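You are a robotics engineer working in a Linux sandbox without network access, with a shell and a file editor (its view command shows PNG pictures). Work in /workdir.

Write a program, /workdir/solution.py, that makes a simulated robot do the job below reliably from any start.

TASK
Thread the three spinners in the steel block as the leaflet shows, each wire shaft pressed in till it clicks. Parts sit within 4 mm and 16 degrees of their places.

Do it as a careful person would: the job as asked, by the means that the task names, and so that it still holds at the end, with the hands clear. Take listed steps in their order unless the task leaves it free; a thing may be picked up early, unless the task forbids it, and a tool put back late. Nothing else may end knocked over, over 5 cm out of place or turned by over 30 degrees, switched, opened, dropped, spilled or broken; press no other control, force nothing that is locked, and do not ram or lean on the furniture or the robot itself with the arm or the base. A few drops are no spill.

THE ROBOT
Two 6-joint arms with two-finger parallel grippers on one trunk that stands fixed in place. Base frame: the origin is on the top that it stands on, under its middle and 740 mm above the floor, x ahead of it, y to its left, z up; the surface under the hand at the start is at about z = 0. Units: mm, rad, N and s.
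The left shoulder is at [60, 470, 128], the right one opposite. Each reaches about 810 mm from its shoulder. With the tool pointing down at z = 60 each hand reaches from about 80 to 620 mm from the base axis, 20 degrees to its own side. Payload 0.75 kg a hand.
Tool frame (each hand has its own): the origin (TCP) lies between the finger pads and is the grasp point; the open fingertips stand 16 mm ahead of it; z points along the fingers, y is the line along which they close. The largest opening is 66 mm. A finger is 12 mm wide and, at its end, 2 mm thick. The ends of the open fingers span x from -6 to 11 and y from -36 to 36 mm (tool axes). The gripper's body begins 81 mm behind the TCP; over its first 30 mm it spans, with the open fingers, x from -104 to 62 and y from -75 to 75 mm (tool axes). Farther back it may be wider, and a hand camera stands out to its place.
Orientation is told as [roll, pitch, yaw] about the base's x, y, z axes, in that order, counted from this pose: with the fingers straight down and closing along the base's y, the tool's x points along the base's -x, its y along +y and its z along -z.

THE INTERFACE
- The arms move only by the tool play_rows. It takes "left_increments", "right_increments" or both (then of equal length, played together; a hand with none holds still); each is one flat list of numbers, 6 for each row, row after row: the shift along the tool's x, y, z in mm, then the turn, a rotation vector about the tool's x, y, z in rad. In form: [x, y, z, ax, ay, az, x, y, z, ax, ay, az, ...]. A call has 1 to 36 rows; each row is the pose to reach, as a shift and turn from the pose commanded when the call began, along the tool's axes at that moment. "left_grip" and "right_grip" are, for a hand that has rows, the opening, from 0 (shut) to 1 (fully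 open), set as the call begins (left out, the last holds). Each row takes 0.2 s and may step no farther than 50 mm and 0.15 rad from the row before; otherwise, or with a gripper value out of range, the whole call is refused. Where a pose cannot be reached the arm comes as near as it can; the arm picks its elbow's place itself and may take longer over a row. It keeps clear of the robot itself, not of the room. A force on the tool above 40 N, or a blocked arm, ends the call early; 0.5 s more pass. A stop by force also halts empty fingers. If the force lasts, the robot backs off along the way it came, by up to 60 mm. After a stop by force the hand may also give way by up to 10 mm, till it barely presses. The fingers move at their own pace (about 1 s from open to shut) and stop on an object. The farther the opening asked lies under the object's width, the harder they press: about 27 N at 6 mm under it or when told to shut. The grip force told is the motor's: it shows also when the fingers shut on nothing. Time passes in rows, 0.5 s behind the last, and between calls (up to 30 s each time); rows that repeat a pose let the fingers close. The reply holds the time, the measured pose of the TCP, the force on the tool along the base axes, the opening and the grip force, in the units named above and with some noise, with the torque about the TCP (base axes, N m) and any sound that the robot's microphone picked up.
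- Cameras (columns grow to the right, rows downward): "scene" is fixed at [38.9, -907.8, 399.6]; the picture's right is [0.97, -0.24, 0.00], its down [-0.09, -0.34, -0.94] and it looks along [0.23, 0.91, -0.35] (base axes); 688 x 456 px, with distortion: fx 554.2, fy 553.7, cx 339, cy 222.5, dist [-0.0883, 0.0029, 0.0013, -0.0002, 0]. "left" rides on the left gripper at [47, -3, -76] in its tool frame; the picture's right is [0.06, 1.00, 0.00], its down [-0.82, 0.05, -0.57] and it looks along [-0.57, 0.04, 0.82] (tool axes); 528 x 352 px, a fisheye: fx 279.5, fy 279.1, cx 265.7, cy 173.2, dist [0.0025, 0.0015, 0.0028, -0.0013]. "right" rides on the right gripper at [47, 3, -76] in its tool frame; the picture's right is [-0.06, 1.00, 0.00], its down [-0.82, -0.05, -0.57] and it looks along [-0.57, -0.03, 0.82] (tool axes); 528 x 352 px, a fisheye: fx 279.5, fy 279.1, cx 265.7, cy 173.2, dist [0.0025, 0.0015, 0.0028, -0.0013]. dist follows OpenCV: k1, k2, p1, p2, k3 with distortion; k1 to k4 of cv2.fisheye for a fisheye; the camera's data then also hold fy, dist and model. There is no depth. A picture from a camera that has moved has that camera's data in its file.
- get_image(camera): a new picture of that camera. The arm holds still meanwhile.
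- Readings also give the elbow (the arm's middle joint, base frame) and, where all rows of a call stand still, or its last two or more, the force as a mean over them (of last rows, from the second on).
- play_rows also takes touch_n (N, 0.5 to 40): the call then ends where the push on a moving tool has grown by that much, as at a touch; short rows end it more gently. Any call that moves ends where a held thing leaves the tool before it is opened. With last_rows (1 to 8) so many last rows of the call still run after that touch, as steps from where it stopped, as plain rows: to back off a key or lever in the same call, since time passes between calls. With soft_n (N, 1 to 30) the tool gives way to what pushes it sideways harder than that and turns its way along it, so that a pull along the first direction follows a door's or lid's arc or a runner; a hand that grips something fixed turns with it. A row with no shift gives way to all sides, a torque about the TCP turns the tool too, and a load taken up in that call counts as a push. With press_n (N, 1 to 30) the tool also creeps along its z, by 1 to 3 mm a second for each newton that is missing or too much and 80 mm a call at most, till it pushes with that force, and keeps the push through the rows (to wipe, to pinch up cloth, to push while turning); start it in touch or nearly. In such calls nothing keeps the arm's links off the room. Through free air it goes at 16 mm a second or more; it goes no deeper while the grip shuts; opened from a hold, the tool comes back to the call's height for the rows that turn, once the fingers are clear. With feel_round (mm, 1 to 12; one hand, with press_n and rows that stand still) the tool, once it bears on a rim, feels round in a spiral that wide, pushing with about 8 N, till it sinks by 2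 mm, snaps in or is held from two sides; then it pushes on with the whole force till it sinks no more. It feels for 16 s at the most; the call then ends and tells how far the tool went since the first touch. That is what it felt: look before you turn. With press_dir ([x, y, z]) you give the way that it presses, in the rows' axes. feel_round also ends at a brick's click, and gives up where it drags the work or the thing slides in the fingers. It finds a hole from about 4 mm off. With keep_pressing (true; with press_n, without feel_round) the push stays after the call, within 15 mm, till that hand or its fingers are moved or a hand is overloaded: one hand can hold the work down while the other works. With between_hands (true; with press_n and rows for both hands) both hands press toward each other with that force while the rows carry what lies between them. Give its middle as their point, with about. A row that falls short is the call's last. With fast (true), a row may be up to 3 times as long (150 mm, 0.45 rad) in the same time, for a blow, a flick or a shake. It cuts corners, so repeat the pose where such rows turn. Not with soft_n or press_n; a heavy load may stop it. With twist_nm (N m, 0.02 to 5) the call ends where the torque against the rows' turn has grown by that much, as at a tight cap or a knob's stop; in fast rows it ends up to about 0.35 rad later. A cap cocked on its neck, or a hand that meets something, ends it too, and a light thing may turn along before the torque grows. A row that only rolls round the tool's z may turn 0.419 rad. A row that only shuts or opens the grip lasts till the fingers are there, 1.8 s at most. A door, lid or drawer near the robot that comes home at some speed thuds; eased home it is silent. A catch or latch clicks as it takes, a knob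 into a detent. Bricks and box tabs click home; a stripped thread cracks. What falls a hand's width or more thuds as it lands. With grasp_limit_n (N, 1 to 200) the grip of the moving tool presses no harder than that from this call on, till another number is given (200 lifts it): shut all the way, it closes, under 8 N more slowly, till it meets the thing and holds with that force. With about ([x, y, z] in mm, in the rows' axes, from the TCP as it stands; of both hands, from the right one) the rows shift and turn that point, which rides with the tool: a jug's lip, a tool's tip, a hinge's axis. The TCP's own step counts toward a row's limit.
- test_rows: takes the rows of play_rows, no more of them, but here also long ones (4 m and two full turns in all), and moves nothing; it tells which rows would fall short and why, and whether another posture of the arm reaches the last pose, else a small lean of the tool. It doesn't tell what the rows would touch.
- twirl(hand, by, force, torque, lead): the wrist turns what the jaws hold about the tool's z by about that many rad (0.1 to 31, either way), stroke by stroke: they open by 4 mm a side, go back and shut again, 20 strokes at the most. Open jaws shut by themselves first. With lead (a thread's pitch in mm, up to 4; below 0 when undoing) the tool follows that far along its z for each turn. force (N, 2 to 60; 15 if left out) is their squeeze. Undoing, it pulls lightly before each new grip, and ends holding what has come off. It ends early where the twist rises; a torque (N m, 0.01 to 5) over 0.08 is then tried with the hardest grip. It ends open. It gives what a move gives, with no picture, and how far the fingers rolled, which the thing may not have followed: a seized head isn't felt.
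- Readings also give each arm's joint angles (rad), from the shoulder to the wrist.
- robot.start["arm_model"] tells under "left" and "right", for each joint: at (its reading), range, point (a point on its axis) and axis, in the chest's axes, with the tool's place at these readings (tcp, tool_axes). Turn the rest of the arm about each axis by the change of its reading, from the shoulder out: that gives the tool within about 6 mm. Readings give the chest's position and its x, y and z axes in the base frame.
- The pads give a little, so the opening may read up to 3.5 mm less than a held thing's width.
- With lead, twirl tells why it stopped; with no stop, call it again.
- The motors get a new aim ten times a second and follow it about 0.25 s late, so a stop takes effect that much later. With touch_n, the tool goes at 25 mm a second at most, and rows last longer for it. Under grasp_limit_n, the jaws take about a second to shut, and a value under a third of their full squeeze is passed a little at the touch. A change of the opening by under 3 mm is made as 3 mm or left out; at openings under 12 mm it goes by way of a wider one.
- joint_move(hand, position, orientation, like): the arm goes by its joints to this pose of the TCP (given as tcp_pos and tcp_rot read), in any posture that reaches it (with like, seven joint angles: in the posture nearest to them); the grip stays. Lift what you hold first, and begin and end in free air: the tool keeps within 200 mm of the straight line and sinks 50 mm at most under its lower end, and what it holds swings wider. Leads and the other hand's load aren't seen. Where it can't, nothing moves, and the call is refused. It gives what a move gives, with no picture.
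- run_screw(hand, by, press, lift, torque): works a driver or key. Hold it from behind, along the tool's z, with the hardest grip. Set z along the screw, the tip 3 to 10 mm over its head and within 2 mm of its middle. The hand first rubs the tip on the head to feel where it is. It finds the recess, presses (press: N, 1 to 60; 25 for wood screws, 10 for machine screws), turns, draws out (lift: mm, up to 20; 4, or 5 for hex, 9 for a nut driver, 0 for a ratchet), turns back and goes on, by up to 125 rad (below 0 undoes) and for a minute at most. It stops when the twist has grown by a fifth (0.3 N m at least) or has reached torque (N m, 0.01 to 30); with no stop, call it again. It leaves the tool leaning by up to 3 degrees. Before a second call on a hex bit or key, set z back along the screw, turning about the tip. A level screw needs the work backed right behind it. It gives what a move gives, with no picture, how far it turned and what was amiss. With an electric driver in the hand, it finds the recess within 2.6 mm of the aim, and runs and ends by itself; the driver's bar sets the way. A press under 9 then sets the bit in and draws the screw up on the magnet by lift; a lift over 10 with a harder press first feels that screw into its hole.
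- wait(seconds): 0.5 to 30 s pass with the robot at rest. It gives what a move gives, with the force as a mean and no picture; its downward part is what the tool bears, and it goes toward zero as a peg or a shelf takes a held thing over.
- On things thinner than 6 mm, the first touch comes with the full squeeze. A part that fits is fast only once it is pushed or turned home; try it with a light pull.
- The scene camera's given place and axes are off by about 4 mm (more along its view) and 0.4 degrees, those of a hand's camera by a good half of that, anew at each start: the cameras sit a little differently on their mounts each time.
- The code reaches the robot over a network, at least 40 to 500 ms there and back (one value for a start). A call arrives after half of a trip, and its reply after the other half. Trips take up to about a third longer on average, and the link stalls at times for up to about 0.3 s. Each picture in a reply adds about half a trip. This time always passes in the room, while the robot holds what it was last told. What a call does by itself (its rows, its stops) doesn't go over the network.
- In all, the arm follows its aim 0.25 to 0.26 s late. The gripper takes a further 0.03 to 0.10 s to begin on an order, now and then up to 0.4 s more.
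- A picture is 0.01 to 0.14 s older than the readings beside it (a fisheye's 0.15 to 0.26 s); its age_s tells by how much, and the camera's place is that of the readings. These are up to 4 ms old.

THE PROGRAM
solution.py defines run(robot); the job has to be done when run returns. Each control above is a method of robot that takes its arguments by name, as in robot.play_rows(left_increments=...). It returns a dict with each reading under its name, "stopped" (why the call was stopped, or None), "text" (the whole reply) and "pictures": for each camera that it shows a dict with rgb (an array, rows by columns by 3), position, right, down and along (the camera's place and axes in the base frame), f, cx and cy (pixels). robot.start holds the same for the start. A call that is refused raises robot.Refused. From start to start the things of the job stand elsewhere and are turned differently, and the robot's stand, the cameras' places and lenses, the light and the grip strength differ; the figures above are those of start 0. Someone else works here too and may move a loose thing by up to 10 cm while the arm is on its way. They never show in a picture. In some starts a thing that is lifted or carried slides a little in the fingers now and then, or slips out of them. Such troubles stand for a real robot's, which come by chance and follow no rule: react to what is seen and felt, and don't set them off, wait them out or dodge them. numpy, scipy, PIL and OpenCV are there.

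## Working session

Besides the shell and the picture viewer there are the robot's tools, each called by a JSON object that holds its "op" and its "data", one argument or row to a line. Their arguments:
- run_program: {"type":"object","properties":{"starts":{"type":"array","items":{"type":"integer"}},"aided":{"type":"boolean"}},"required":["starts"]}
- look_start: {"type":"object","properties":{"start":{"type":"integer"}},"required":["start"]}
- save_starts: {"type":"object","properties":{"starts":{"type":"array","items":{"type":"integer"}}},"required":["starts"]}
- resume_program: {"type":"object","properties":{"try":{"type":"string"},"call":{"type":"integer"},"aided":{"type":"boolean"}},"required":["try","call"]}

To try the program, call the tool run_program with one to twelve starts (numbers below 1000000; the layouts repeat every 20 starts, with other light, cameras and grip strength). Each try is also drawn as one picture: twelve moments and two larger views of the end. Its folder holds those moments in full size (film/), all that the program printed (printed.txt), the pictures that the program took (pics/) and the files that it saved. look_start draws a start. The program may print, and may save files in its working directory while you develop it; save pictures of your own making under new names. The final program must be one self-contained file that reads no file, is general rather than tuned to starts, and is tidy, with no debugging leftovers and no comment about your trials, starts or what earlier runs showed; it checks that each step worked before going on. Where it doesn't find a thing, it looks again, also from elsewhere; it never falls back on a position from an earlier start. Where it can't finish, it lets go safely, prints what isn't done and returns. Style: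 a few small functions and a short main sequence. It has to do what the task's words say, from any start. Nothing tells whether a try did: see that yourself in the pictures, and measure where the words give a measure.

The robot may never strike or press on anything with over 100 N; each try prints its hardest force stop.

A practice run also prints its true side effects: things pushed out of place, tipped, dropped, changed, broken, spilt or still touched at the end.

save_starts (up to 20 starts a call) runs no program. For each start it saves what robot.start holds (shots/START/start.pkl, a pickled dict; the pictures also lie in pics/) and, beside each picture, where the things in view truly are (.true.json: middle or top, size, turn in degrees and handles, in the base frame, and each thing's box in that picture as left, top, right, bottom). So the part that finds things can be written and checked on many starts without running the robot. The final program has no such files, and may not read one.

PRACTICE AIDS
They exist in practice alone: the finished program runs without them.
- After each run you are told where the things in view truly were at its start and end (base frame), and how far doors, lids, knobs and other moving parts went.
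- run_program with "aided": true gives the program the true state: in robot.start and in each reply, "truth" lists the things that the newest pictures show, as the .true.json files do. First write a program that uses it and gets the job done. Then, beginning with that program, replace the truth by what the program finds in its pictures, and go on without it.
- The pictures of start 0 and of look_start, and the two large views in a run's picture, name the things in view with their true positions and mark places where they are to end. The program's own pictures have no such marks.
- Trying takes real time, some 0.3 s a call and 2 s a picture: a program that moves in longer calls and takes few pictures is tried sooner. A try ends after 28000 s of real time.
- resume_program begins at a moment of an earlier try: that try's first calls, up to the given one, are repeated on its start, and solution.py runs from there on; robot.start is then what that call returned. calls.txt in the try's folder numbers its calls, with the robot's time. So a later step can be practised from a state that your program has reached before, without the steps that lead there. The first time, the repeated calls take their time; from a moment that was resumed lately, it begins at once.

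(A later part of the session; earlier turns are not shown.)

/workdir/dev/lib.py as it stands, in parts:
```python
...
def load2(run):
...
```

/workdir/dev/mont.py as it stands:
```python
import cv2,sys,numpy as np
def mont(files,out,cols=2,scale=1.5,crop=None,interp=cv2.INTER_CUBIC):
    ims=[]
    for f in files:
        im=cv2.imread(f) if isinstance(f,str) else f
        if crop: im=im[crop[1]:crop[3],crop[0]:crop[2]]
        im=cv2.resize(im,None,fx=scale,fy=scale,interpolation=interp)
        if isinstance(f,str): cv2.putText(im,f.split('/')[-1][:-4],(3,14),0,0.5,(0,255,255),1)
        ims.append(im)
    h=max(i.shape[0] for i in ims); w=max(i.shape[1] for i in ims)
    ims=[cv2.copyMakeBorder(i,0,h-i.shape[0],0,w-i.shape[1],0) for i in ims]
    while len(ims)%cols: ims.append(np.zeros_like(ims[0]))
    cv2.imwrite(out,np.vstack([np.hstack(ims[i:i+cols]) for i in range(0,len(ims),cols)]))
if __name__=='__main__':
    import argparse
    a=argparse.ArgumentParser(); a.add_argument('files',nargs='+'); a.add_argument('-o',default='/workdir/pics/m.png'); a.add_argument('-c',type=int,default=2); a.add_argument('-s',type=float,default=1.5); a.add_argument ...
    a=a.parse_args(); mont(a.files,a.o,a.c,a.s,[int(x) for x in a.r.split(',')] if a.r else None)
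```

```bash
cd /workdir && cat src/50_room* src/20_cam* && cat dev/devhook.py dev/m9.py build.sh
```

```text
# ---------------------------------------------------------------- clearance of gripper and arm

def highest(normals, offsets, points):
    """How far each point lies outside the farthest of some planes."""
    heights = normals.astype(points.dtype) @ points.reshape(-1, 3).T
    heights += offsets.astype(points.dtype)[:, None]
    return heights.max(0).reshape(points.shape[:-1])


class Solid:
    """A convex piece of the gripper in the tool's frame; jaw tells which way it travels on opening."""

    def __init__(self, corners, jaw=0):
        hull = ConvexHull(corners)
        self.faces, self.jaw = np.unique(hull.equations.round(6), axis=0), jaw
        self.outline = np.unique(np.linspace(corners[:, None], corners[None], 5).reshape(-1, 3), axis=0)
        self.outline = self.outline[(abs(self.outline @ self.faces[:, :3].T + self.faces[:, 3]) < 0.01).sum(1) >= 2]

    def gap(self, points, opening):
        offset = self.faces[:, 3] - self.faces[:, 1] * self.jaw * opening / 2
        return highest(self.faces[:, :3], offset, points)

    def hit(self, origin, rays, opening, margin):
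        """How far along each ray this piece begins, grown by the margin; infinity where the ray misses."""
        height = self.faces[:, :3] @ (origin - [0, self.jaw * opening / 2, 0]) + self.faces[:, 3] - margin
        slope = rays @ self.faces[:, :3].T
        at = -height / np.where(slope == 0, 1e-9, slope)
        enter, leave = np.where(slope < 0, at, 0).max(-1), np.where(slope >= 0, at, np.inf).min(-1)
        return np.where(enter < leave, enter, np.inf)

    def edges(self, opening):
        return self.outline + [0, self.jaw * opening / 2, 0]


FINGERS = [Solid(corners * [1, jaw, 1], jaw) for corners in (
    np.vstack([grid((-5, 9.5), (0, 3), 16), grid((-30, 30), (0, 40), -73)]),
    grid((-30, 30), (14, 42), (-42, -73))) for jaw in (1, -1)]
GRIPPER = FINGERS + [Solid(grid((-25, 25), (-79, 79), (-103, -72))), Solid(grid((20, 64), (-12, 12), (-96, -71))),
                     Solid(grid((-121, -35), (-25, 25), (-143, -95))), Solid(grid((-42, 40), (-40, 40), (-235, -100)))]
FOREARM_RADIUS, LOAD_RADIUS = 47.0, 3.0
# About how far the gripper moves for one rad of each joint.
LEVER = np.array([500.0, 500, 400, 200, 220, 130])


def rod(a, b, radius, spacing=5.0):
    """Balls (x, y, z, radius) along a line."""
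    a, b = np.asarray(a, float), np.asarray(b, float)
    points = np.linspace(a, b, int(np.linalg.norm(b - a) / spacing) + 2)
    return np.c_[points, np.broadcast_to(radius, len(points))]


class Slab:
    """A box in the room: its middle, its axes and half its size."""

    def __init__(self, middle, axes, half):
        self.middle, self.axes, self.half = np.asarray(middle, float), axes, np.asarray(half, float)

    def gap(self, points):
        normals = np.vstack([self.axes.T, -self.axes.T])
        return highest(normals, -normals @ self.middle - np.tile(self.half, 2), points)


WALL = Slab((0, 1085, 0), np.eye(3), (2000, 500, 2000))


class Room:
    """What one hand has to keep clear of: balls (x, y, z, radius), slabs, the table and the robot."""

    def __init__(self, hand, other, balls=(), slabs=()):
        p, _, elbow, wrist = other.arm.forward(other.joints)
        robot = [rod((0, 0, 0), (-150, 0, 500), 60, 40), rod(other.arm.shoulder, elbow, 70, 50),
                 rod(elbow, wrist, 60, 50), rod(wrist, p, 110, 50), np.r_[hand.arm.shoulder - 40 * UP, 70][None]]
        self.hand, self.balls, self.slabs = hand, np.vstack(robot + list(balls)), [WALL] + list(slabs)
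        self.sunk = 0.0

    def to_slabs(self, points):
        points = points + self.sunk * UP
        return np.min([points[..., 2]] + [s.gap(points) for s in self.slabs], 0)

    def to_balls(self, points, balls):
        return (cdist(points.reshape(-1, 3), balls[:, :3]) - balls[:, 3]).min(1, initial=99).reshape(points.shape[:-1])

    def gaps(self, q, opening, load=None):
        """For each posture: the least gap of the fingers with their load (points in the tool's frame), and of the rest."""
        p, R, elbow, wrist = self.hand.arm.forward(q)
        near = self.balls[cdist((p + wrist) / 2, self.balls[:, :3]).min(0) < 220 + self.balls[:, 3]]
        local, radii = ((near[:, :3] - p[:, None]) @ R).astype(np.float32), near[:, 3].astype(np.float32)
        gaps = [np.minimum((solid.gap(local, opening) - radii).min(1, initial=99),
                           self.to_slabs(p[:, None] + solid.edges(opening) @ flip(R)).min(1)) for solid in GRIPPER]
        forearm = np.linspace(elbow, wrist, 9, axis=1)
        gaps.append(np.minimum(self.to_balls(forearm, self.balls[self.balls[:, 2] + self.balls[:, 3] > 60]),
                               self.to_slabs(forearm)).min(1) - FOREARM_RADIUS)
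        front = np.minimum(gaps[0], gaps[1])
        if load is not None:
            points = p[:, None] + load @ flip(R)
            front = np.minimum(front, np.minimum(self.to_balls(points, near), self.to_slabs(points)).min(1) - LOAD_RADIUS)
        return front, np.min(gaps[2:], 0)

    def room_at(self, q, opening, load=None, margin=0.02):
        """The least gap of anything on the arm; far below zero outside the arm's limits."""
        fine, gap = self.hand.arm.allows(q, margin), np.full(len(q), -99.0)
        if fine.any():
            front, rest = self.gaps(q[fine], opening, load)
            gap[fine] = np.minimum(front, rest - 4)
        return gap

    def route(self, goal, wanted):
        """Postures to pass on the way to a goal, with more room the farther they are from both ends; or None."""
        ends, opening, load = np.array([self.hand.joints, goal]), self.hand.opening, self.hand.held and self.hand.held.load()
        margin = min(np.minimum(ends - JOINT_LOW, JOINT_HIGH - ends).min() - 0.02, 0.02)
        at_ends = self.room_at(ends, opening, load, margin)
        p, R = self.hand.arm.forward(ends)[:2]

        def free(q):
            away = cdist(q * LEVER, ends * LEVER)
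            least = np.minimum(wanted, (at_ends - 1 + 0.08 * away).min(1))
            return self.room_at(q, opening, load, margin) > np.where(away.min(1) < 150, least, np.maximum(least, 0))

        raised = [np.r_[waist, 0.0, 1.35, end[3:]] for waist in (*ends[:, 0], 0.8) for end in ends]
        above = np.vstack(raised + [self.hand.arm.inverse(p + rise * UP - back * R[..., 2], R)
                                    for rise in (0, 25, 60, 120, 200) for back in (0, 40) if rise or back])
        way = shortest_way(np.vstack([ends, above[free(above)]]), free)
        return grown_way(ends, free) if way is None else way

    def travel(self, goal):
        for wanted, step in ((22.0, 36.0), (12.0, 24.0), (6.0, 14.0), (2.5, 8.0)):
            way = self.route(goal, wanted)
            if way is not None:
                note('  narrow way', wanted) if wanted < 20 else 0  #D
                return self.hand.swing(way, step)
        note('  no way', self.hand.joints * 57.3, goal * 57.3, self.gaps(np.array([self.hand.joints, goal]), self.hand.opening, self.hand.held and self.hand.held.load()), self.hand.pose[0], self.hand.arm.forward(goal)[0])  #D
        raise Stopped('no free way')

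    def pictures_from(self, postures):
        views = []
        for q in postures:
            self.travel(q)
            views.append(self.hand.look())
        return views


def passable(a, b, free):
    return free(np.linspace(a, b, int(np.linalg.norm((b - a) * LEVER) / 12) + 3)[1:-1]).all()


def shortest_way(nodes, free, known=()):
    """The nodes after the first on the shortest free way to the second; links are checked only as they come up."""
    length, checked = cdist(nodes * LEVER, nodes * LEVER) + 30, set(known)
    while True:
        before = sparse.csgraph.dijkstra(length, indices=1, return_predecessors=True)[1]
        if before[0] < 0:
            return None
        way = [0]
        while way[-1] != 1:
            way.append(before[way[-1]])
        for a, b in zip(way, way[1:]):
            if (a, b) not in checked and not passable(nodes[a], nodes[b], free):
                length[a, b] = length[b, a] = 0
                break
            checked.add((a, b))
        else:
            return nodes[way[1:]]


def grown_way(ends, free, rounds=120):
    """A way between two postures, found by growing a tree of free steps from each till they meet; or None."""
    rng, trees = np.random.default_rng(0), [[[end]] for end in ends]
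    for k in range(rounds):
        tips = [np.array([branch[-1] for branch in tree]) for tree in trees]
        own, other = tips[k % 2], tips[1 - k % 2]
        aims = rng.choice(np.vstack(tips), 10) + rng.normal(size=(10, 6)) * rng.uniform(40, 300) / LEVER
        nearest = cdist(aims * LEVER, own * LEVER).argmin(1)
        steps = own[nearest] + unit((aims - own[nearest]) * LEVER) / LEVER * np.arange(12, 121, 12)[:, None, None]
        counts = free(steps.reshape(-1, 6)).reshape(-1, 10).cumprod(0).sum(0)
        grown = [trees[k % 2][nearest[j]] + [steps[counts[j] - 1, j]] for j in np.flatnonzero(counts)]
        trees[k % 2] += grown
        for branch in grown[:3]:
            met = trees[1 - k % 2][np.linalg.norm((other - branch[-1]) * LEVER, axis=1).argmin()]
            if passable(branch[-1], met[-1], free):
                inner = (branch + met[::-1])[::-1 if k % 2 else 1][1:-1]
                order = [0, *range(2, len(inner) + 2), 1]
                return shortest_way(np.vstack([ends, inner]), free, zip(order, order[1:]))
    return None
# ---------------------------------------------------------------- hand cameras

def camera_axes(picture):
    u, _, v = np.linalg.svd(np.array([picture['right'], picture['down'], picture['along']]).T)
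    return u @ v


class Lens:
    """A fisheye lens: points in the camera's axes to pixels and back."""

    def __init__(self, picture):
        self.focal = np.array([picture['f'], picture['fy']])
        self.centre = np.array([picture['cx'], picture['cy']])
        self.dist = np.r_[np.array(picture['dist'])[::-1], 1.0]

    def pixels(self, points):
        off = np.hypot(points[..., 0], points[..., 1]) + 1e-12
        angle = np.arctan2(off, points[..., 2])
        return points[..., :2] * (angle * np.polyval(self.dist, angle ** 2) / off)[..., None] * self.focal + self.centre

    def rays(self, pixels):
        m = (np.asarray(pixels, float) - self.centre) / self.focal
        bent = np.linalg.norm(m, axis=-1) + 1e-12
        angle = bent
        for _ in range(4):
            angle = bent / np.polyval(self.dist, angle ** 2)
        return np.concatenate([m * (np.sin(angle) / bent)[..., None], np.cos(angle)[..., None]], -1)


def true_camera(hand, p, R, q, errors):
    """The true pose of a camera that is read at (p, R); errors are six joint offsets, then the mount's shift and turn."""
    p0, R0 = hand.as_read.forward(q)[:2]
    p1, R1 = hand.arm.forward(q + errors[:6])[:2]
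    change = R1 @ R0.T
    return p1 + change @ (p - p0 + R @ errors[6:9]), change @ R @ turn(errors[9:])


class View:
    """A picture of a hand's camera, with the true pose of the camera and of the tool."""

    shade = 1.0

    def __init__(self, hand, picture):
        self.hand, self.lens, self.rgb = hand, hand.lens, picture['rgb']
        self.read = (np.array(picture['position'], float), camera_axes(picture), hand.q.copy())
        self.opening, self.even, self.clear = hand.opening, None, None
        self.locate()

    def locate(self):
        self.p, self.R = true_camera(self.hand, *self.read, self.hand.errors)
        shift, axes = self.hand.mount()
        self.tool_R = self.R @ axes.T
        self.tool_p = self.p - self.tool_R @ shift

    def pixels(self, points):
        return self.lens.pixels((np.asarray(points, float) - self.p) @ self.R)

    def rays(self, pixels):
        return self.lens.rays(pixels) @ self.R.T

    def to_fingers(self, rays, margin=1.0):
        """How far these rays go till they meet the hand's own fingers."""
        origin = (self.p - self.tool_p) @ self.tool_R
        return np.min([f.hit(origin, rays @ self.tool_R, self.opening, margin) for f in FINGERS], 0)

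    def balanced(self):
        """The picture with the table's grey at 125."""
        if self.even is None:
            self.even = np.clip(self.rgb * (125 / self.hand.grey), 0, 255).round().astype(np.uint8)
        return self.even

    def uncovered(self):
        """One in the pixels that the fingers don't cover."""
        if self.clear is None:
            rows, columns = self.rgb.shape[:2]
            coarse = np.isinf(self.to_fingers(self.rays(np.mgrid[0.5:columns:2, 0.5:rows:2].T), 0.2))
            self.clear = np.kron(coarse, np.ones((2, 2), np.uint8))
        return self.clear

    def in_hand(self):
        """The same picture, told in the tool's frame, for a thing in the shade of the fingers."""
        view = copy.copy(self)
        view.even, view.clear, view.shade = self.balanced(), self.uncovered(), 2.6
        (view.p, view.R), view.tool_p, view.tool_R = self.hand.mount(), np.zeros(3), np.eye(3)
        return view

    def without(self, things, margin=0):
        """The same picture, with these things counted as cover."""
        view = copy.copy(self)
        view.even, view.clear = self.balanced(), self.uncovered().copy()
        for thing, piece in ((thing, piece) for thing in things for piece in thing.shape.pieces if piece.hull):
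            corners = thing.at(piece.points)
            if (unit(corners - self.p) @ self.R[:, 2]).min() > 0.2:
                cv2.fillConvexPoly(view.clear, cv2.convexHull(self.pixels(corners).round().astype(np.int32)), 0)
        view.clear = cv2.erode(view.clear, np.ones((2 * margin + 1,) * 2, np.uint8))
        return view

    def without_held(self):
        return self.without([self.hand.held.from_frame(self.tool_p, self.tool_R)], 2)

    def on_level(self, pixels, height):
        rays = self.rays(pixels)
        return self.p + rays * ((height - self.p[2]) / np.minimum(rays[..., 2], -1e-3))[..., None]


def crossing(origins, rays):
    """The point nearest to all rays."""
    across = np.eye(3) - rays[:, :, None] * rays[:, None, :]
    return np.linalg.solve(across.sum(0) + 1e-9 * np.eye(3), apply(across, origins).sum(0))


import pickle, time, traceback, os
np.set_printoptions(precision=1, suppress=True, linewidth=250, floatmode='fixed')
SHOTS, LOG, FITS, POINTS, NOW = [], [], [], [], [0.0, 0]
LOGFILE = open('log.txt', 'w')
def note(*words, fits=()):
    print('%5.0f' % NOW[0], *words, *['#%d' % (len(FITS) + k) for k in range(len(fits))], file=LOGFILE, flush=True)
    for seen, views in fits:
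        FITS.append(dict(shape=seen.shape.kind + ' ' + seen.shape.colour, points=seen.shape.points, p=seen.p.copy(), R=seen.R.copy(), score=seen.score, views=[(v.number, v.p.copy(), v.R.copy(), v.tool_p.copy(), v.tool_R.copy()) for v in views], word=str(words[0])))
def grasp_text(g):
    held = g.thing.in_frame(g.p, g.R)
    return '%s %s at %s tilt %.0f cost %.1f w%.0f op%.0f lean %.0f slant %.0f pad %s' % (g.hand.name, g.thing.shape, g.thing.p, np.degrees(np.arccos(min(g.thing.axis[2], 1))), g.cost, g.site.width, g.opening, np.degrees(np.arctan2(-held.axis[0], -held.axis[2])), np.degrees(np.arccos(-g.R[2, 2])), held.at(g.site.touch.mean(0))[::2])
Grasp.__str__ = grasp_text
TRUTH = {}
_look = Hand.look
def _look2(self):
    get = self.robot.get_image
    def spy(**k):
        r = get(**k); TRUTH[len(SHOTS)] = r.get('truth'); return r
    class Proxy:
        get_image = staticmethod(spy)
    robot, self.robot = self.robot, Proxy
    try: v = _look(self)
    finally: self.robot = robot
    v.number = len(SHOTS); NOW[1] += 1
    SHOTS.append(dict(side=self.side, read=v.read, opening=v.opening, t=NOW[0]))
    return v
Hand.look = _look2
_read = Hand.read
def _logged(self, reply):
    _read(self, reply)
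    if reply['t'] != NOW[0]: NOW[:] = reply['t'], NOW[1] + 1
    for line in reply.get('text', '').splitlines():
        if line.startswith(('heard', 'stopped')): note('   >>', line)
    LOG.append(dict(side=self.side, t=reply['t'], q=self.q.copy(), aim=getattr(self, 'going', self.q).copy(), F=np.r_[reply[self.name + '_force'], reply[self.name + '_moment']], lag=self.lag.copy(), op=self.opening, gf=reply[self.name + '_gripper_force']))
Hand.read = _logged
_init = Hand.__init__
def _init2(self, robot, name):
    robot.start.setdefault('pictures', {})
    if name not in robot.start['pictures']: robot.start['pictures'][name] = dict(f=279.5, fy=279.1, cx=265.7, cy=173.2, dist=[0.0025, 0.0015, 0.0028, -0.0013])
    _init(self, robot, name)
Hand.__init__ = _init2
SHAPES = {str(x): x for st in STEPS for x in st.values()}
SHAPES.update({str(BOARD): BOARD, str(BLOCK): BLOCK})
def state_of(b):
    f = lambda x: (str(x.shape), x.p.copy(), x.R.copy())
    return dict(t=NOW[0], hands={h.side: dict(errors=h.errors, mounts=list(h.mounts), grey=h.grey, lag=h.lag.copy(), aim=h.aim.copy(), lens=h.lens.__dict__, arm=dict(h.arm.__dict__)) for h in b.hands},
                stacks={c: [f(x) for x in s] for c, s in b.stacks.items()}, loose=[f(x) for x in b.loose], boards={s: f(x) for s, x in b.boards.items()}, block=b.block and f(b.block), leaflet=b.leaflet and b.leaflet.__dict__)
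def checkpoint(b): POINTS.append(state_of(b))
def dump(b): pickle.dump(dict(shots=SHOTS, log=LOG, fits=FITS, points=POINTS, truth=TRUTH, last=state_of(b)), open('D.pkl', 'wb'))
def restore(b, S):
    g = lambda x: Sighting(SHAPES.get(x[0], BLOCK), x[1], x[2])
    for h in b.hands:
        d = dict(S['hands'][h.side]); h.lens.__dict__.update(d.pop('lens')); h.arm.__dict__.update(d.pop('arm')); h.__dict__.update(d); h.going = h.aim
    b.stacks = {c: [g(x) for x in s] for c, s in S['stacks'].items()}; b.loose = [g(x) for x in S['loose']]; b.boards = {s: g(x) for s, x in S['boards'].items()}; b.block = g(S['block'])
    b.leaflet = Slab(S['leaflet']['middle'], S['leaflet']['axes'], S['leaflet']['half'])
def resumed(robot, b):
    if robot.start['t'] < 5: return False
    S = min(pickle.load(open('/workdir/runs/%s/D.pkl' % open('/workdir/dev/resume.txt').read().strip(), 'rb'))['points'], key=lambda S: abs(S['t'] - robot.start['t']))
    note('resumed', S['t'], robot.start['t']); restore(b, S); return True

_get_ready, _add_part, _align, _run, BENCH, TURNS = get_ready, add_part, align_blades, run, [], {}
def get_ready(bench):
    BENCH.append(bench)
    if not resumed(bench.hands[0].robot, bench): _get_ready(bench)
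def add_part(bench, colour, shape):
    TURNS[colour] = TURNS.get(colour, 0) + 1
    if len(bench.stacks[colour]) < TURNS[colour]:
        checkpoint(bench); note('=====', colour, shape, 'cpu %.0f calls %d' % (time.process_time(), NOW[1])); _add_part(bench, colour, shape)
def align_blades(bench, colour, **k):
    checkpoint(bench); note('===== align', colour, k); _align(bench, colour, **k)
def run(robot):
    try: _run(robot)
    except Exception: note(traceback.format_exc()); print(traceback.format_exc()[-600:])
    finally: dump(BENCH[0])
#!/bin/bash
# ./build.sh [devmain.py]  -> solution.py ; lines that end in #D are for development only
cd /workdir
if [ -n "$1" ]; then cat src/[0-8]*.py dev/devhook.py "$1" > solution.py; else cat src/[0-9]*.py | grep -v '#D$' > solution.py; fi
python3 -m py_compile solution.py && wc -l solution.py
```

```bash
cd /workdir && cat dev/lib.py dev/show.py dev/summ.py dev/pts.py dev/sub.py; ls runs/041_start145 | head; grep -n "" runs/041_start145/log.txt | tail -90 | cut -c1-200
```

```text
import sys,glob,pickle,json,time
for f in sorted(glob.glob('/workdir/src/[0-8]*.py')): exec(compile(open(f).read(),f,'exec'),globals())
np.set_printoptions(precision=2,suppress=True,linewidth=220,sign=' ')
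sys.path.insert(0,'/workdir/dev')
from mont import mont
def virt(v,X,mm,px=300,up=UP,img=None):
    """virtual pinhole crop centred on X, mm wide at X"""
    d=np.linalg.norm(X-v.p); z=(X-v.p)/d; x=np.cross(z,up)
    if np.linalg.norm(x)<0.15: x=v.R[:,0]-z*(v.R[:,0]@z)
    x=unit(x); y=np.cross(z,x)
    g=(np.arange(px)-(px-1)/2)*mm/px; G=X+g[None,:,None]*x+g[:,None,None]*y
    u=v.pixels(G).astype(np.float32)
    im=cv2.remap(v.rgb if img is None else img,u[...,0],u[...,1],cv2.INTER_CUBIC)[...,::-1].copy()
    def pr(P):
        r=np.asarray(P,float)-v.p; r=r*(d/(r@z))[...,None]+v.p-X
        return np.stack([r@x,r@y],-1)*px/mm+(px-1)/2
    return im,pr
def ortho(v,centre,mm,res,z,yaw=0):
    g=(np.arange(int(mm/res))-(int(mm/res)-1)/2)*res; R=about(2,yaw)
    G=np.r_[centre[:2],z]-g[:,None,None]*R[:,0]-g[None,:,None]*R[:,1]
    u=v.pixels(G).astype(np.float32); return cv2.remap(v.rgb,u[...,0],u[...,1],cv2.INTER_CUBIC)[...,::-1].copy()
class FakeHand:
    def __init__(s,side,pic): s.side=side; s.arm=Arm(side); s.as_read=Arm(side); s.lens=Lens(pic); s.errors=np.zeros(12); s.mounts=[]; s.name='right' if side>0 else 'left'
    def mount(s):
        m=np.mean(s.mounts,0); R=turn(m[3:]); return m[:3]+R@s.errors[6:9],R@turn(s.errors[9:])
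def load_old(run,errors=None):
    P=pickle.load(open(run+'/D.pkl','rb'))[0]; H={}; V=[]
    for p in P:
        s=1 if p['side']=='right' else -1
        h=H.setdefault(s,FakeHand(s,p['pic'])); h.q=p['q0']; h.opening=p['opening']
        h.mounts.append(np.r_[p['R'].T@(p['pic']['position']-p['p']),rotvec(p['R'].T@camera_axes(p['pic']))])
        v=View(h,p['pic']); v.tag=p['tag']; v.truth=p['truth']; V.append(v)
    if errors is not None:
        H[-1].errors,H[1].errors=np.array(errors[0]),np.array(errors[1])
    for v in V: v.locate()
    return V,H
PIC0=dict(f=279.5,fy=279.1,cx=265.7,cy=173.2,dist=[0.0025,0.0015,0.0028,-0.0013])
def load(run,relocate=True):
    D=pickle.load(open(f'/workdir/runs/{run}/D.pkl','rb')); H={}; V=[]
    for s in D['errors']: H[s]=FakeHand(s,PIC0); H[s].errors=D['errors'][s]; H[s].mounts=D['mounts'][s]; H[s].arm.__dict__.update(D.get('arms',{}).get(s,{}))
    for d in D['shots']:
        v=View.__new__(View); v.__dict__.update(d); v.hand=H[d['side']]; v.lens=v.hand.lens; v.even=v.clear=None
        if relocate: v.locate()
        V.append(v)
    for s in H:
        H[s].grey=D['grey'][s] if 'grey' in D else table_grey([v for v in V if v.hand.side==s and v.tag=='survey']) if V[0].tag=='survey' else np.array({-1:[111.,107,101],1:[122.,120,115]}[s])
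    return V,H,D
def draw(v,fs,X=None,mm=80,px=260,label=None):
    if not isinstance(fs,(list,tuple)): fs=[fs]
    im,pr=virt(v,fs[0].middle if X is None else X,mm,px,img=v.balanced())
    for f in fs:
        sp,nr,w=outline(f.shape,((v.p-f.p)@f.R)[None])
        for u,ww in zip(pr(f.at(sp[0])),w[0]):
            if ww>0 and abs(u).max()<5000: cv2.circle(im,(int(u[0]*16),int(u[1]*16)),12,(255,255,0),-1,cv2.LINE_AA,4)
    if label: cv2.putText(im,label,(2,11),0,0.4,(0,255,255),1)
    return im
def seeing(V,X,n=8,margin=3):
    c=[v for v in V if np.isinf(v.to_fingers(unit(X-v.p)[None],margin))[0] and (abs(v.pixels(X)-[264,176])<[250,162]).all()]
    return sorted(c,key=lambda v:np.linalg.norm(v.p-X))[:n]
def vray(v,X,mm,px,uv,up=UP):
    X=np.asarray(X,float); d=np.linalg.norm(X-v.p); z=(X-v.p)/d; x=np.cross(z,up)
    if np.linalg.norm(x)<0.15: x=v.R[:,0]-z*(v.R[:,0]@z)
    x=unit(x); y=np.cross(z,x); g=(np.array(uv,float)-(px-1)/2)*mm/px
    return unit(X+g[0]*x+g[1]*y-v.p)
def tri(L):
    o=np.array([v.p for v,r in L]); r=np.array([r for v,r in L]); X=crossing(o,r)
    return X,np.linalg.norm(np.cross(X-o,r),axis=1)
def offline_bench(s,redo=False):
    V,H,D=load('026_start%d'%s); hands=(H[-1],H[1]); b=Bench(hands); b.leaflet=find_leaflet(D['spots'])
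    fn='/workdir/dev/bench%d.pkl'%s
    if redo or not os.path.exists(fn):
        b.take_stock(V); pickle.dump(([(x.p,x.R) for x in (b.boards[-1],b.boards[1],b.block)],[(str(x.shape),x.p,x.R) for x in b.loose]),open(fn,'wb'))
    F,L=pickle.load(open(fn,'rb')); b.views=V; b.boards={-1:Sighting(BOARD,*F[0]),1:Sighting(BOARD,*F[1])}; b.block=Sighting(BLOCK,*F[2]); b.loose=[Sighting(SHAPES[n],p,R) for n,p,R in L]
    b.level()
    for h in hands: h.joints=parked(h); h.opening=66
    return b,D
import os
SHAPES={str(x):x for st in STEPS for x in st.values()}
def load2(run):
    D=pickle.load(open(f'/workdir/runs/{run}/D.pkl','rb')); files=[f for f in sorted(glob.glob(f'/workdir/runs/{run}/pics/*.png'),key=lambda f:int(os.path.basename(f).split('_')[0])) if not os.path.basename(f).startswith('000_')]
    files=files[len(files)-len(D['shots']):]; H={}
    for s,d in D['last']['hands'].items():
        h=H[s]=FakeHand(s,PIC0); h.errors,h.mounts,h.grey=d['errors'],d['mounts'],d['grey']; h.lens.__dict__.update(d['lens']); h.arm.__dict__.update(d['arm'])
    def view(n,pose=None):
        d=D['shots'][n]; v=View.__new__(View); v.__dict__.update(d); v.hand=H[d['side']]; v.lens=v.hand.lens; v.even=v.clear=None; v.rgb=cv2.imread(files[n])[...,::-1]; v.number=n; v.locate(); v.uncovered()
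        if pose: v.p,v.R,v.tool_p,v.tool_R=pose
        return v
    def fitted(k):
        f=D['fits'][k]; kind,colour=f['shape'].split()
        shape=Shape('hole',colour,marks(colour,STATIONS[colour])) if kind=='hole' else Shape('tip',colour,[Piece(f['points'],'steel',30)]) if kind=='tip' else SHAPES[colour+' '+kind]
        s=Sighting(shape,f['p'],f['R']); s.score=f['score']; return s,[view(v[0],v[1:]) for v in f['views']]
    D['view'],D['fitted'],D['H']=view,fitted,H
    return D
def bench_of(D,S=None,t=None):
    S=S or D['last']; H=D['H']; b=Bench((H[-1],H[1])); SH=dict(SHAPES); SH.update({str(BOARD):BOARD,str(BLOCK):BLOCK}); g=lambda x:Sighting(SH.get(x[0],BLOCK),x[1],x[2])
    b.stacks={c:[g(x) for x in s] for c,s in S['stacks'].items()}; b.loose=[g(x) for x in S['loose']]; b.boards={s:g(x) for s,x in S['boards'].items()}; b.block=g(S['block']); b.leaflet=Slab(**S['leaflet'])
    for s,h in H.items():
        l=[l for l in D['log'] if l['side']==s and l['t']<=(t or S['t'])+.01][-1]; h.joints=l['q']+h.errors[:6]; h.opening=l['op']; h.held=None; h.pose=h.arm.forward(h.joints)[:2]
    return b
def note(*a,**k): print(*a)
def truth_of(s):
    T={}
    for f in glob.glob(f'/workdir/shots/{s%20}/pics/*.true.json'):
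        d=json.load(open(f)); d=d if isinstance(d,list) else d.get('things',d)
        for t in d:
            if 'centre' in t: T[tuple(t['centre'])]=t
    return list(T.values())
def resurvey(run):
    """the first survey of a run, with the present code"""
    D=load2(run); b=bench_of(D,D['points'][0]); b.loose=[]; b.block=None; b.stacks={c:[] for c in STATIONS}
    b.take_stock([D['view'](n) for n in range(28)]); return b,D
RUN_OF={12:'034_start132',13:'032_start13',14:'034_start134',15:'034_start135',16:'034_start136',17:'032_start17',18:'034_start138',19:'034_start139',2:'034_start122',4:'034_start124',10:'034_start130'}
def any_bench(s):
    """bench of layout s at the start, hands parked"""
    if s in RUN_OF:
        D=load2(RUN_OF[s]); b=bench_of(D,D['points'][0])
    else: b,D=offline_bench(s)
    for h in b.hands: h.joints=parked(h); h.opening=66; h.held=None; h.pose=h.arm.forward(h.joints)[:2]
    return b,D
def fake_stacks(b,nsteps):
    """books the first steps as done"""
    for step in STEPS[:nsteps]:
        for c,sh in step.items():
            if len(b.stacks[c])<=STEPS.index(step):
                own=[x for x in b.loose if x.shape is sh]
                if own and sh.kind!='blade': b.loose.remove(own[0])
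                b.stacks[c].append(Sighting(sh,seat_of(b,c),about(2,-heading_error(b,0.))))
def top_view(b,centre,mm=200,px=400,extra=()):
    im=np.full((px,px,3),255,np.uint8); f=lambda P:np.c_[px/2-(P[:,1]-centre[1])*px/mm,px/2-(P[:,0]-centre[0])*px/mm].astype(np.int32)
    for x,col in [(x,(150,200,230)) for x in b.boards.values()]+[(b.block,(160,160,160))]: cv2.fillConvexPoly(im,cv2.convexHull(f(x.at(x.shape.pieces[0].points))),col)
    g=grid(np.arange(-mm/2,mm/2,mm/px*2)+centre[0],np.arange(-mm/2,mm/2,mm/px*2)+centre[1],3); 
    for u in f(g[b.leaflet.gap(g)<0]): cv2.circle(im,tuple(map(int,u)),1,(200,200,120),-1)
    for side,bd in b.boards.items():
        for x,y,t in PEGS[side]: cv2.circle(im,tuple(map(int,f(bd.at([(x,y,0)]))[0])),int(3.5*px/mm),(0,0,0) if t>50 else (90,90,90),-1)
    for x in list(b.loose)+list(extra):
        for k,pc in enumerate(x.shape.pieces):
            if pc.hull: cv2.polylines(im,[cv2.convexHull(f(x.at(pc.points)))],True,(0,0,255) if x in extra else (200,0,0) if x.shape.kind=='blade' else (0,120,0),1)
    return im
"""show.py run fit-numbers... -> pics/show.png"""
from lib import *
ims=[]
for a in sys.argv[1:]:
    if '_' in a: D=load2(a); continue
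    s,vs=D['fitted'](int(a)); mm=max(1.5*np.ptp(s.shape.points,axis=0).max(),45); mm=min(mm,110)
    X=s.middle if s.shape is not WIRE else s.at((0,0,30))
    ims+=[draw(v,s,X,mm,250,'#%s v%d %s'%(a,v.number,s.shape.kind)) for v in vs[-4:]]
mont(ims,'/workdir/pics/show.png',min(len(ims),6),1)
"""summ.py run...: one line per part"""
import sys,re
for run in sys.argv[1:]:
    print('##',run); out=None
    for l in open(f'/workdir/runs/{run}/log.txt'):
        w=l.split(); f=re.findall(r'#(\d+)',l)
        if '=====' in l:
            if out: print(out)
            out='%5s %-22s'%(w[0],' '.join(w[2:5]).replace(' cpu',''))
        elif out is None or len(w)<2: continue
        elif w[1]=='sharpen': out+=' S%s'%w[5][1:]
        elif w[1]=='replanned': out+='(%s%s)'%(w[2][0],re.search(r'lean (\S+)',l)[1])
        elif w[1]=='shift': out+=' shift'
        elif w[1]=='turn': out+=' turn%s'%w[-1]
        elif w[1]=='held': out+=' h%s'%w[3][1:] if not out.endswith(('x','w','J')) else ''
        elif w[1]=='target': out+=' T%s'%w[3][1:]
        elif w[1]=='hover': out+=' x' if not out.endswith(('x','"','w','J')) else 'x'
        elif w[1]=='apart' and float(re.search(r'\[\s*(\S+)',l)[1])>7.4: out+='w'
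        elif 'TAKEN' in l: out+='J'
        elif w[1]=='seated': out+=' in'
        elif w[1]=='on': out+=' O%s[%s %s]'%(w[4][1:],re.search(r'off \[(.*?)\]',l)[1].split()[2],re.search(r'heading (\S+)',l)[1].split('.')[0] if 'blade' in out or 'align' in out else '')
        elif w[1]=='!!!!!': out+=' !!'+' '.join(w[2:7])+'\n      '
        elif w[1]=='>>' and 'snap' not in l: out+=' <%s>'%' '.join(w[2:8])
        if f and w[1] in('sharpen','on'): out+='#'+f[0]
    print(out)
"""pts.py run: checkpoints and their call numbers; also sets dev/resume.txt"""
import sys,pickle
run=sys.argv[1]; open('/workdir/dev/resume.txt','w').write(run)
calls=[(int(l.split()[0]),float(l.split()[1])) for l in open(f'/workdir/runs/{run}/calls.txt') if l[0].isdigit()]
for S in pickle.load(open(f'/workdir/runs/{run}/D.pkl','rb'))['points']:
    print('t%.0f:n%d:call%d'%(S['t'],sum(map(len,S['stacks'].values())),min(calls,key=lambda c:abs(c[1]-S['t']))[0]),end='  ')
def sub(fn,a,b,n=1):
    s=open('/workdir/src/'+fn).read(); assert s.count(a)==n,(fn,a,s.count(a)); open('/workdir/src/'+fn,'w').write(s.replace(a,b))
def fun(fn,name,text):
    """replace a top-level function"""
    import re
    s=open('/workdir/src/'+fn).read(); m=re.search(r'^def %s\(.*?(?=^\n\n\S|\Z)'%name,s,re.S|re.M); assert m,name
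    open('/workdir/src/'+fn,'w').write(s[:m.start()]+text.lstrip('\n')+s[m.end():])
D.pkl
calls.txt
film
film.png
log.txt
pics
printed.txt
solution.py
332: 1521    depth 9.5 [ 0.5 -0.0 -1.3]
333: 1526    apart [1.2 0.2] [-0.1 -0.0 -7.0]
334: 1530   seated [0.2 0.2 0.5] 7.2
335: 1543   on station score 0.49 match 0.55 off [0.5 1.0 1.6] tilt 1.5 heading 127.3 #90
336: 1548 ===== align green {}
337: 1548  turn left gold blade at [241.2 111.0 116.7] tilt 2 cost 1.2 w8 op21 lean -0 slant 2 pad [ 0.0 10.5] by -127
338: 1558   sharpen gold blade score 0.40 match 0.48 moved [ 1.3  2.1 -1.0] turned 1.3 tilt 0.3 low 81.1 #91
339: 1558   replanned left gold blade at [242.7 113.4 115.4] tilt 0 cost 4.8 w32 op45 lean -0 slant 0 pad [ 2.5 10.5]
340: 1572   shut 31.1 off [-0.3 -0.1 -1.2] [-0.5 -0.6  0.0]
341: 1572   in hand y -0.0 #92
342: 1578   turned to -0
343: 1588   on station score 0.52 match 0.62 off [1.3 3.0 0.8] tilt 1.6 heading 0.6 #93
344: 1596 ===== orange gold blade cpu 118 calls 811
345: 1596  plan right gold blade at [ 296.0 -307.0   12.4] tilt 36 cost 7.7 w8 op21 lean 30 slant 18 pad [ 5.0 14.5]
346: 1596  shift right gold blade at [ 296.0 -307.0   12.4] tilt 36 cost 3.1 w8 op21 lean 60 slant 29 pad [ 7.5 14.5]
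347: 1606   sharpen gold blade score 0.52 match 0.62 moved [ 0.5 -1.0  1.5] turned 2.2 tilt 35.0 low -0.1 #94
348: 1606   replanned right gold blade at [ 296.9 -307.5   14.0] tilt 35 cost 2.9 w8 op21 lean 60 slant 28 pad [ 7.5 14.5]
349: 1618   shut 7.2 off [0.0 0.4 0.3] [-0.0  0.0 -0.2]
350: 1618   in hand y -0.4 #95
351: 1620    loose score 0.52 match 0.60 moved [-0.8  0.7 -0.2] turned [-1.8  0.1 -0.3] 
352: 1620   held score 0.51 match 0.58 moved [-0.4  0.5 -0.5] turned [-1.6  0.0 -0.6] y 0.48 lean 60 op 7.2 #96
353: 1620   lay down [ 399.1 -415.5    4.8] tilt 48
354: 1644  plan right gold blade at [ 399.1 -415.7    3.7] tilt 48 cost 5.5 w8 op21 lean 40 slant 8 pad [ 5.0 12.5]
355: 1655   sharpen gold blade score 0.57 match 0.67 moved [-0.3  0.5 -1.6] turned 3.1 tilt 49.9 low -1.6 #97
356: 1655   replanned right gold blade at [ 398.8 -416.1    1.4] tilt 50 cost 6.2 w8 op21 lean 40 slant 10 pad [ 5.0 12.5]
357: 1667   shut 7.2 off [-0.7  0.2  0.7] [-0.0 -0.1 -0.1]
358: 1667   in hand y -0.2 #98
359: 1669    loose score 0.52 match 0.59 moved [-0.8  0.6  2.1] turned [-1.1 -3.1 -0.7] 
360: 1669   held score 0.50 match 0.58 moved [-0.5  0.5  0.5] turned [-1.2 -0.0 -1.0] y 0.48 lean 40 op 7.2 #99
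361: 1669   descent cost 2.2 heading 138 above 1
362: 1681    loose score 0.57 match 0.66 moved [-1.2  0.9  0.2] turned [-0.7 -0.0 -0.8] 
363: 1681   held score 0.55 match 0.65 moved [-0.6  0.2 -0.1] turned [-1.1  0.0 -4.0] y 0.17 lean 40 op 7.2 #100
364: 1681   target match 0.30 moved [-0.2 -0.5  0.0] #101
365: 1681   descent cost 2.2 heading 132 above 1
366: 1689   hover [0.4 0.5 0.8]
367: 1691    depth 2 [ 0.4 -0.0  2.4]
368: 1693    depth 5.5 [ 0.8 -0.4  3.3]
369: 1695    depth 9.5 [ 0.6 -0.2  4.1]
370: 1698    loose score 0.56 match 0.65 moved [ 3.9  0.6 -4.2] turned [-0.6 11.7 -1.1] 
371: 1698   held score 0.56 match 0.65 moved [-0.3  0.2 -0.3] turned [-1.6  0.0 -4.3] y 0.17 lean 40 op 7.2 #102
372: 1703   hover [ 0.3 -0.4  2.5]
373: 1705    depth 2 [ 0.8 -0.2  3.0]
374: 1707    depth 5.5 [0.8 0.9 5.1]
375: 1709    loose score 0.57 match 0.66 moved [-0.4  0.7 -0.2] turned [-1.4  0.8 -2.2] 
376: 1709   held score 0.57 match 0.66 moved [-0.3  0.2 -0.3] turned [-1.6  0.0 -4.1] y 0.25 lean 40 op 7.2 #103
377: 1714   hover [0.3 0.1 4.1]
378: 1717    depth 2 [0.6 0.6 2.6]
379: 1719    depth 5.5 [ 1.3 -0.2  2.5]
380: 1721    depth 9.5 [ 1.3 -0.2  2.3]
381: 1726    apart [1.3 0.2] [ 0.3  0.1 -1.0]
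382: 1730   seated [-0.8  0.2  2.1] 7.2
383: 1743   on station score 0.51 match 0.56 off [0.5 1.6 1.7] tilt 1.4 heading 137.4 #104
384: 1750 ===== align orange {}
385: 1750  turn left gold blade at [149.8 137.7 116.8] tilt 1 cost 2.1 w8 op21 lean 0 slant 1 pad [-0.0 10.5] by -137
386: 1759   sharpen gold blade score 0.39 match 0.49 moved [ 1.4  2.5 -1.0] turned 0.5 tilt 1.6 low 81.2 #105
387: 1759   replanned left gold blade at [151.2 140.1 115.9] tilt 2 cost 4.8 w32 op45 lean 0 slant 2 pad [ 2.5 10.5]
388: 1778   shut 31.0 off [-0.0  0.0 -0.8] [-0.1 -0.0  0.0]
389: 1778   in hand y -0.0 #106
390: 1785   turned to 0
391: 1796   on station score 0.45 match 0.56 off [1.8 4.0 0.5] tilt 0.9 heading 2.4 #107
392: 1801   narrow way 12.0
393: 1811   on station score 0.39 match 0.49 off [1.6 3.9 0.6] tilt 1.3 heading 1.8 #108
394: 1824   on station score 0.41 match 0.52 off [1.9 3.8 1.0] tilt 1.4 heading 1.2 #109
395: 1824 !!!!! the gold blade is not on the orange wire ['attempt', 'turn_blade', 'sight_blade']
396: 1964   on station score 0.54 match 0.69 off [1.2 5.3 0.9] tilt 0.3 heading -0.0 #110
397: 1977   on station score 0.48 match 0.63 off [1.4 5.0 0.7] tilt 0.6 heading -0.1 #111
398: 1990   on station score 0.43 match 0.56 off [1.3 5.3 1.0] tilt 1.4 heading 0.3 #112
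399: 1990 !!!!! the gold blade is not on the orange wire ['attempt', 'sight_blade']
400: 2139   on station score 0.50 match 0.69 off [1.5 4.0 0.8] tilt 0.1 heading -0.1 #113
401: 2147   on station score 0.48 match 0.65 off [1.6 4.2 1.1] tilt 0.9 heading 0.3 #114
402: 2147   narrow way 12.0
403: 2160   narrow way 12.0
404: 2168   on station score 0.41 match 0.57 off [1.6 4.3 1.2] tilt 0.9 heading 0.6 #115
405: 2168 !!!!! the gold blade is not on the orange wire ['attempt', 'sight_blade']
406: 2316   on station score 0.55 match 0.62 off [1.4 4.6 0.5] tilt 1.0 heading 0.6 #116
407: 2327   on station score 0.53 match 0.64 off [1.6 4.6 0.5] tilt 0.8 heading 1.3 #117
408: 2336   on station score 0.53 match 0.64 off [1.6 4.6 0.4] tilt 0.8 heading 1.5 #118
409: 2336 !!!!! the gold blade is not on the orange wire ['attempt', 'sight_blade']
410: 2483   on station score 0.62 match 0.72 off [ 2.7  4.1 -0.5] tilt 2.2 heading 2.3 #119
411: 2490   on station score 0.54 match 0.65 off [2.2 4.8 0.1] tilt 0.4 heading 2.2 #120
412: 2500   on station score 0.52 match 0.64 off [2.1 4.8 0.3] tilt 0.2 heading 2.1 #121
413: 2500 !!!!! the gold blade is not on the orange wire ['attempt', 'sight_blade']
414: 2647   on station score 0.54 match 0.66 off [2.1 4.3 0.2] tilt 0.8 heading 0.5 #122
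415: 2655   on station score 0.52 match 0.62 off [1.9 4.7 0.8] tilt 1.0 heading 0.6 #123
416: 2667   on station score 0.47 match 0.58 off [1.9 4.9 0.9] tilt 1.3 heading 1.1 #124
417: 2667 !!!!! the gold blade is not on the orange wire ['attempt', 'sight_blade']
418: 2811   on station score 0.55 match 0.70 off [2.0 4.3 0.2] tilt 0.4 heading 0.4 #125
419: 2820   on station score 0.52 match 0.65 off [2.0 4.5 0.1] tilt 0.3 heading 0.8 #126
420: 2832   on station score 0.51 match 0.63 off [1.6 4.9 0.8] tilt 1.0 heading 0.9 #127
421: 2832 !!!!! the gold blade is not on the orange wire ['attempt', 'sight_blade']
```

```bash
cd /workdir && export OPENBLAS_NUM_THREADS=1 && cat > dev/t76.py <<'E'
from lib import *
D=load2(sys.argv[1])
last={}
for n in sorted(D['truth']):
    T=D['truth'][n]
    if not T: continue
    if n==0: print(T[0])
    for t in T:
        name=t.get('name') or t.get('what') or t.get('kind')
        if any(w in str(name) for w in sys.argv[2:]):
            c=np.array(t.get('centre',t.get('top',[0,0,0])),float)
            key=str(name)
            last.setdefault(key,[])
            if not any(np.linalg.norm(c-o)<0.8 for o in last[key][-6:]):
                last[key].append(c); print(n,'t%.0f'%D['shots'][n]['t'],name,c,t.get('turn',t.get('turned')))
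E
cd dev && python3 t76.py 041_start145 block wire | head -60; grep -n "target\|on station" ../runs/041_start145/log.txt | cut -c1-150 | head -40
```

```text
{'name': 'steel threading block', 'centre': [241.0, 111.0, 11.0], 'size': [260.0, 60.0, 22.0], 'yaw': 164.0, 'tilt': 0, 'foot_top_z': [0.0, 22.0]}
0 t12 steel threading block [ 241.  111.   11.] None
210 t1801 wire shaft [ 150.  138.   87.] None
17:  182   target match 0.84 moved [-0.1 -1.0  0.7] spread [0.2 0.3 0.3] #4
27:  211   on station score 0.25 match 0.51 off [-0.1  0.1  0.2] tilt 1.0 heading -142.8 #5
43:  261   target match 0.84 moved [0.0 0.3 0.2] spread [0.2 0.4 0.3] #10
53:  299   on station score 0.29 match 0.53 off [ 0.4 -0.8 -0.2] tilt 2.0 heading -142.7 #11
69:  353   target match 0.78 moved [-0.4  1.5  0.7] spread [0.3 0.1 0.2] #16
83:  387   on station score 0.28 match 0.54 off [ 2.1 -0.5 -0.8] tilt 0.5 heading -142.4 #17
95:  432   target match 0.30 moved [0.6 1.1 0.0] #22
103:  474   on station score 0.47 match 0.59 off [-0.5 -0.6  0.7] tilt 0.5 heading -142.4 #23
116:  657   target match 0.30 moved [-0.2  2.3  0.0] #28
124:  698   on station score 0.52 match 0.65 off [ 0.0 -0.4  1.7] tilt 0.4 heading -142.4 #29
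147:  800   target match 0.30 moved [-3.6 -3.0  0.0] #38
155:  841   on station score 0.49 match 0.60 off [-0.0 -0.0  1.9] tilt 0.7 heading -142.4 #39
167:  882   target match 0.30 moved [-0.6 -0.1  0.0] #44
175:  929   on station score 0.68 match 0.69 off [-0.4 -0.0  1.5] tilt 1.0 heading -142.4 #45
187:  975   target match 0.30 moved [-0.7 -0.3  0.0] #50
195: 1010   on station score 0.62 match 0.64 off [-0.1 -0.1  1.4] tilt 2.0 heading -142.5 #51
207: 1050   target match 0.30 moved [2.0 3.4 0.0] #56
215: 1085   on station score 0.57 match 0.58 off [-0.1  0.4  1.1] tilt 0.8 heading -142.4 #57
230: 1131   target match 0.30 moved [-1.5 -2.0  0.0] #62
238: 1176   on station score 0.55 match 0.75 off [ 0.4 -0.1  1.2] tilt 1.9 heading -142.4 #63
253: 1217   target match 0.30 moved [-1.0 -2.5  0.0] #68
265: 1269   on station score 0.49 match 0.53 off [ 0.0 -0.6  2.1] tilt 1.5 heading -142.4 #70
282: 1322   target match 0.30 moved [-1.9 -3.2  0.0] #76
290: 1361   on station score 0.34 match 0.56 off [-0.4 -0.1  1.5] tilt 6.1 heading -142.5 #77
307: 1418   target match 0.30 moved [0.2 0.2 0.0] #83
315: 1462   on station score 0.69 match 0.71 off [-0.3 -0.7  1.6] tilt 1.7 heading -142.4 #84
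327: 1504   target match 0.30 moved [-0.1 -0.3  0.0] #89
335: 1543   on station score 0.49 match 0.55 off [0.5 1.0 1.6] tilt 1.5 heading 127.3 #90
343: 1588   on station score 0.52 match 0.62 off [1.3 3.0 0.8] tilt 1.6 heading 0.6 #93
364: 1681   target match 0.30 moved [-0.2 -0.5  0.0] #101
383: 1743   on station score 0.51 match 0.56 off [0.5 1.6 1.7] tilt 1.4 heading 137.4 #104
391: 1796   on station score 0.45 match 0.56 off [1.8 4.0 0.5] tilt 0.9 heading 2.4 #107
393: 1811   on station score 0.39 match 0.49 off [1.6 3.9 0.6] tilt 1.3 heading 1.8 #108
394: 1824   on station score 0.41 match 0.52 off [1.9 3.8 1.0] tilt 1.4 heading 1.2 #109
396: 1964   on station score 0.54 match 0.69 off [1.2 5.3 0.9] tilt 0.3 heading -0.0 #110
397: 1977   on station score 0.48 match 0.63 off [1.4 5.0 0.7] tilt 0.6 heading -0.1 #111
398: 1990   on station score 0.43 match 0.56 off [1.3 5.3 1.0] tilt 1.4 heading 0.3 #112
400: 2139   on station score 0.50 match 0.69 off [1.5 4.0 0.8] tilt 0.1 heading -0.1 #113
401: 2147   on station score 0.48 match 0.65 off [1.6 4.2 1.1] tilt 0.9 heading 0.3 #114
404: 2168   on station score 0.41 match 0.57 off [1.6 4.3 1.2] tilt 0.9 heading 0.6 #115
```

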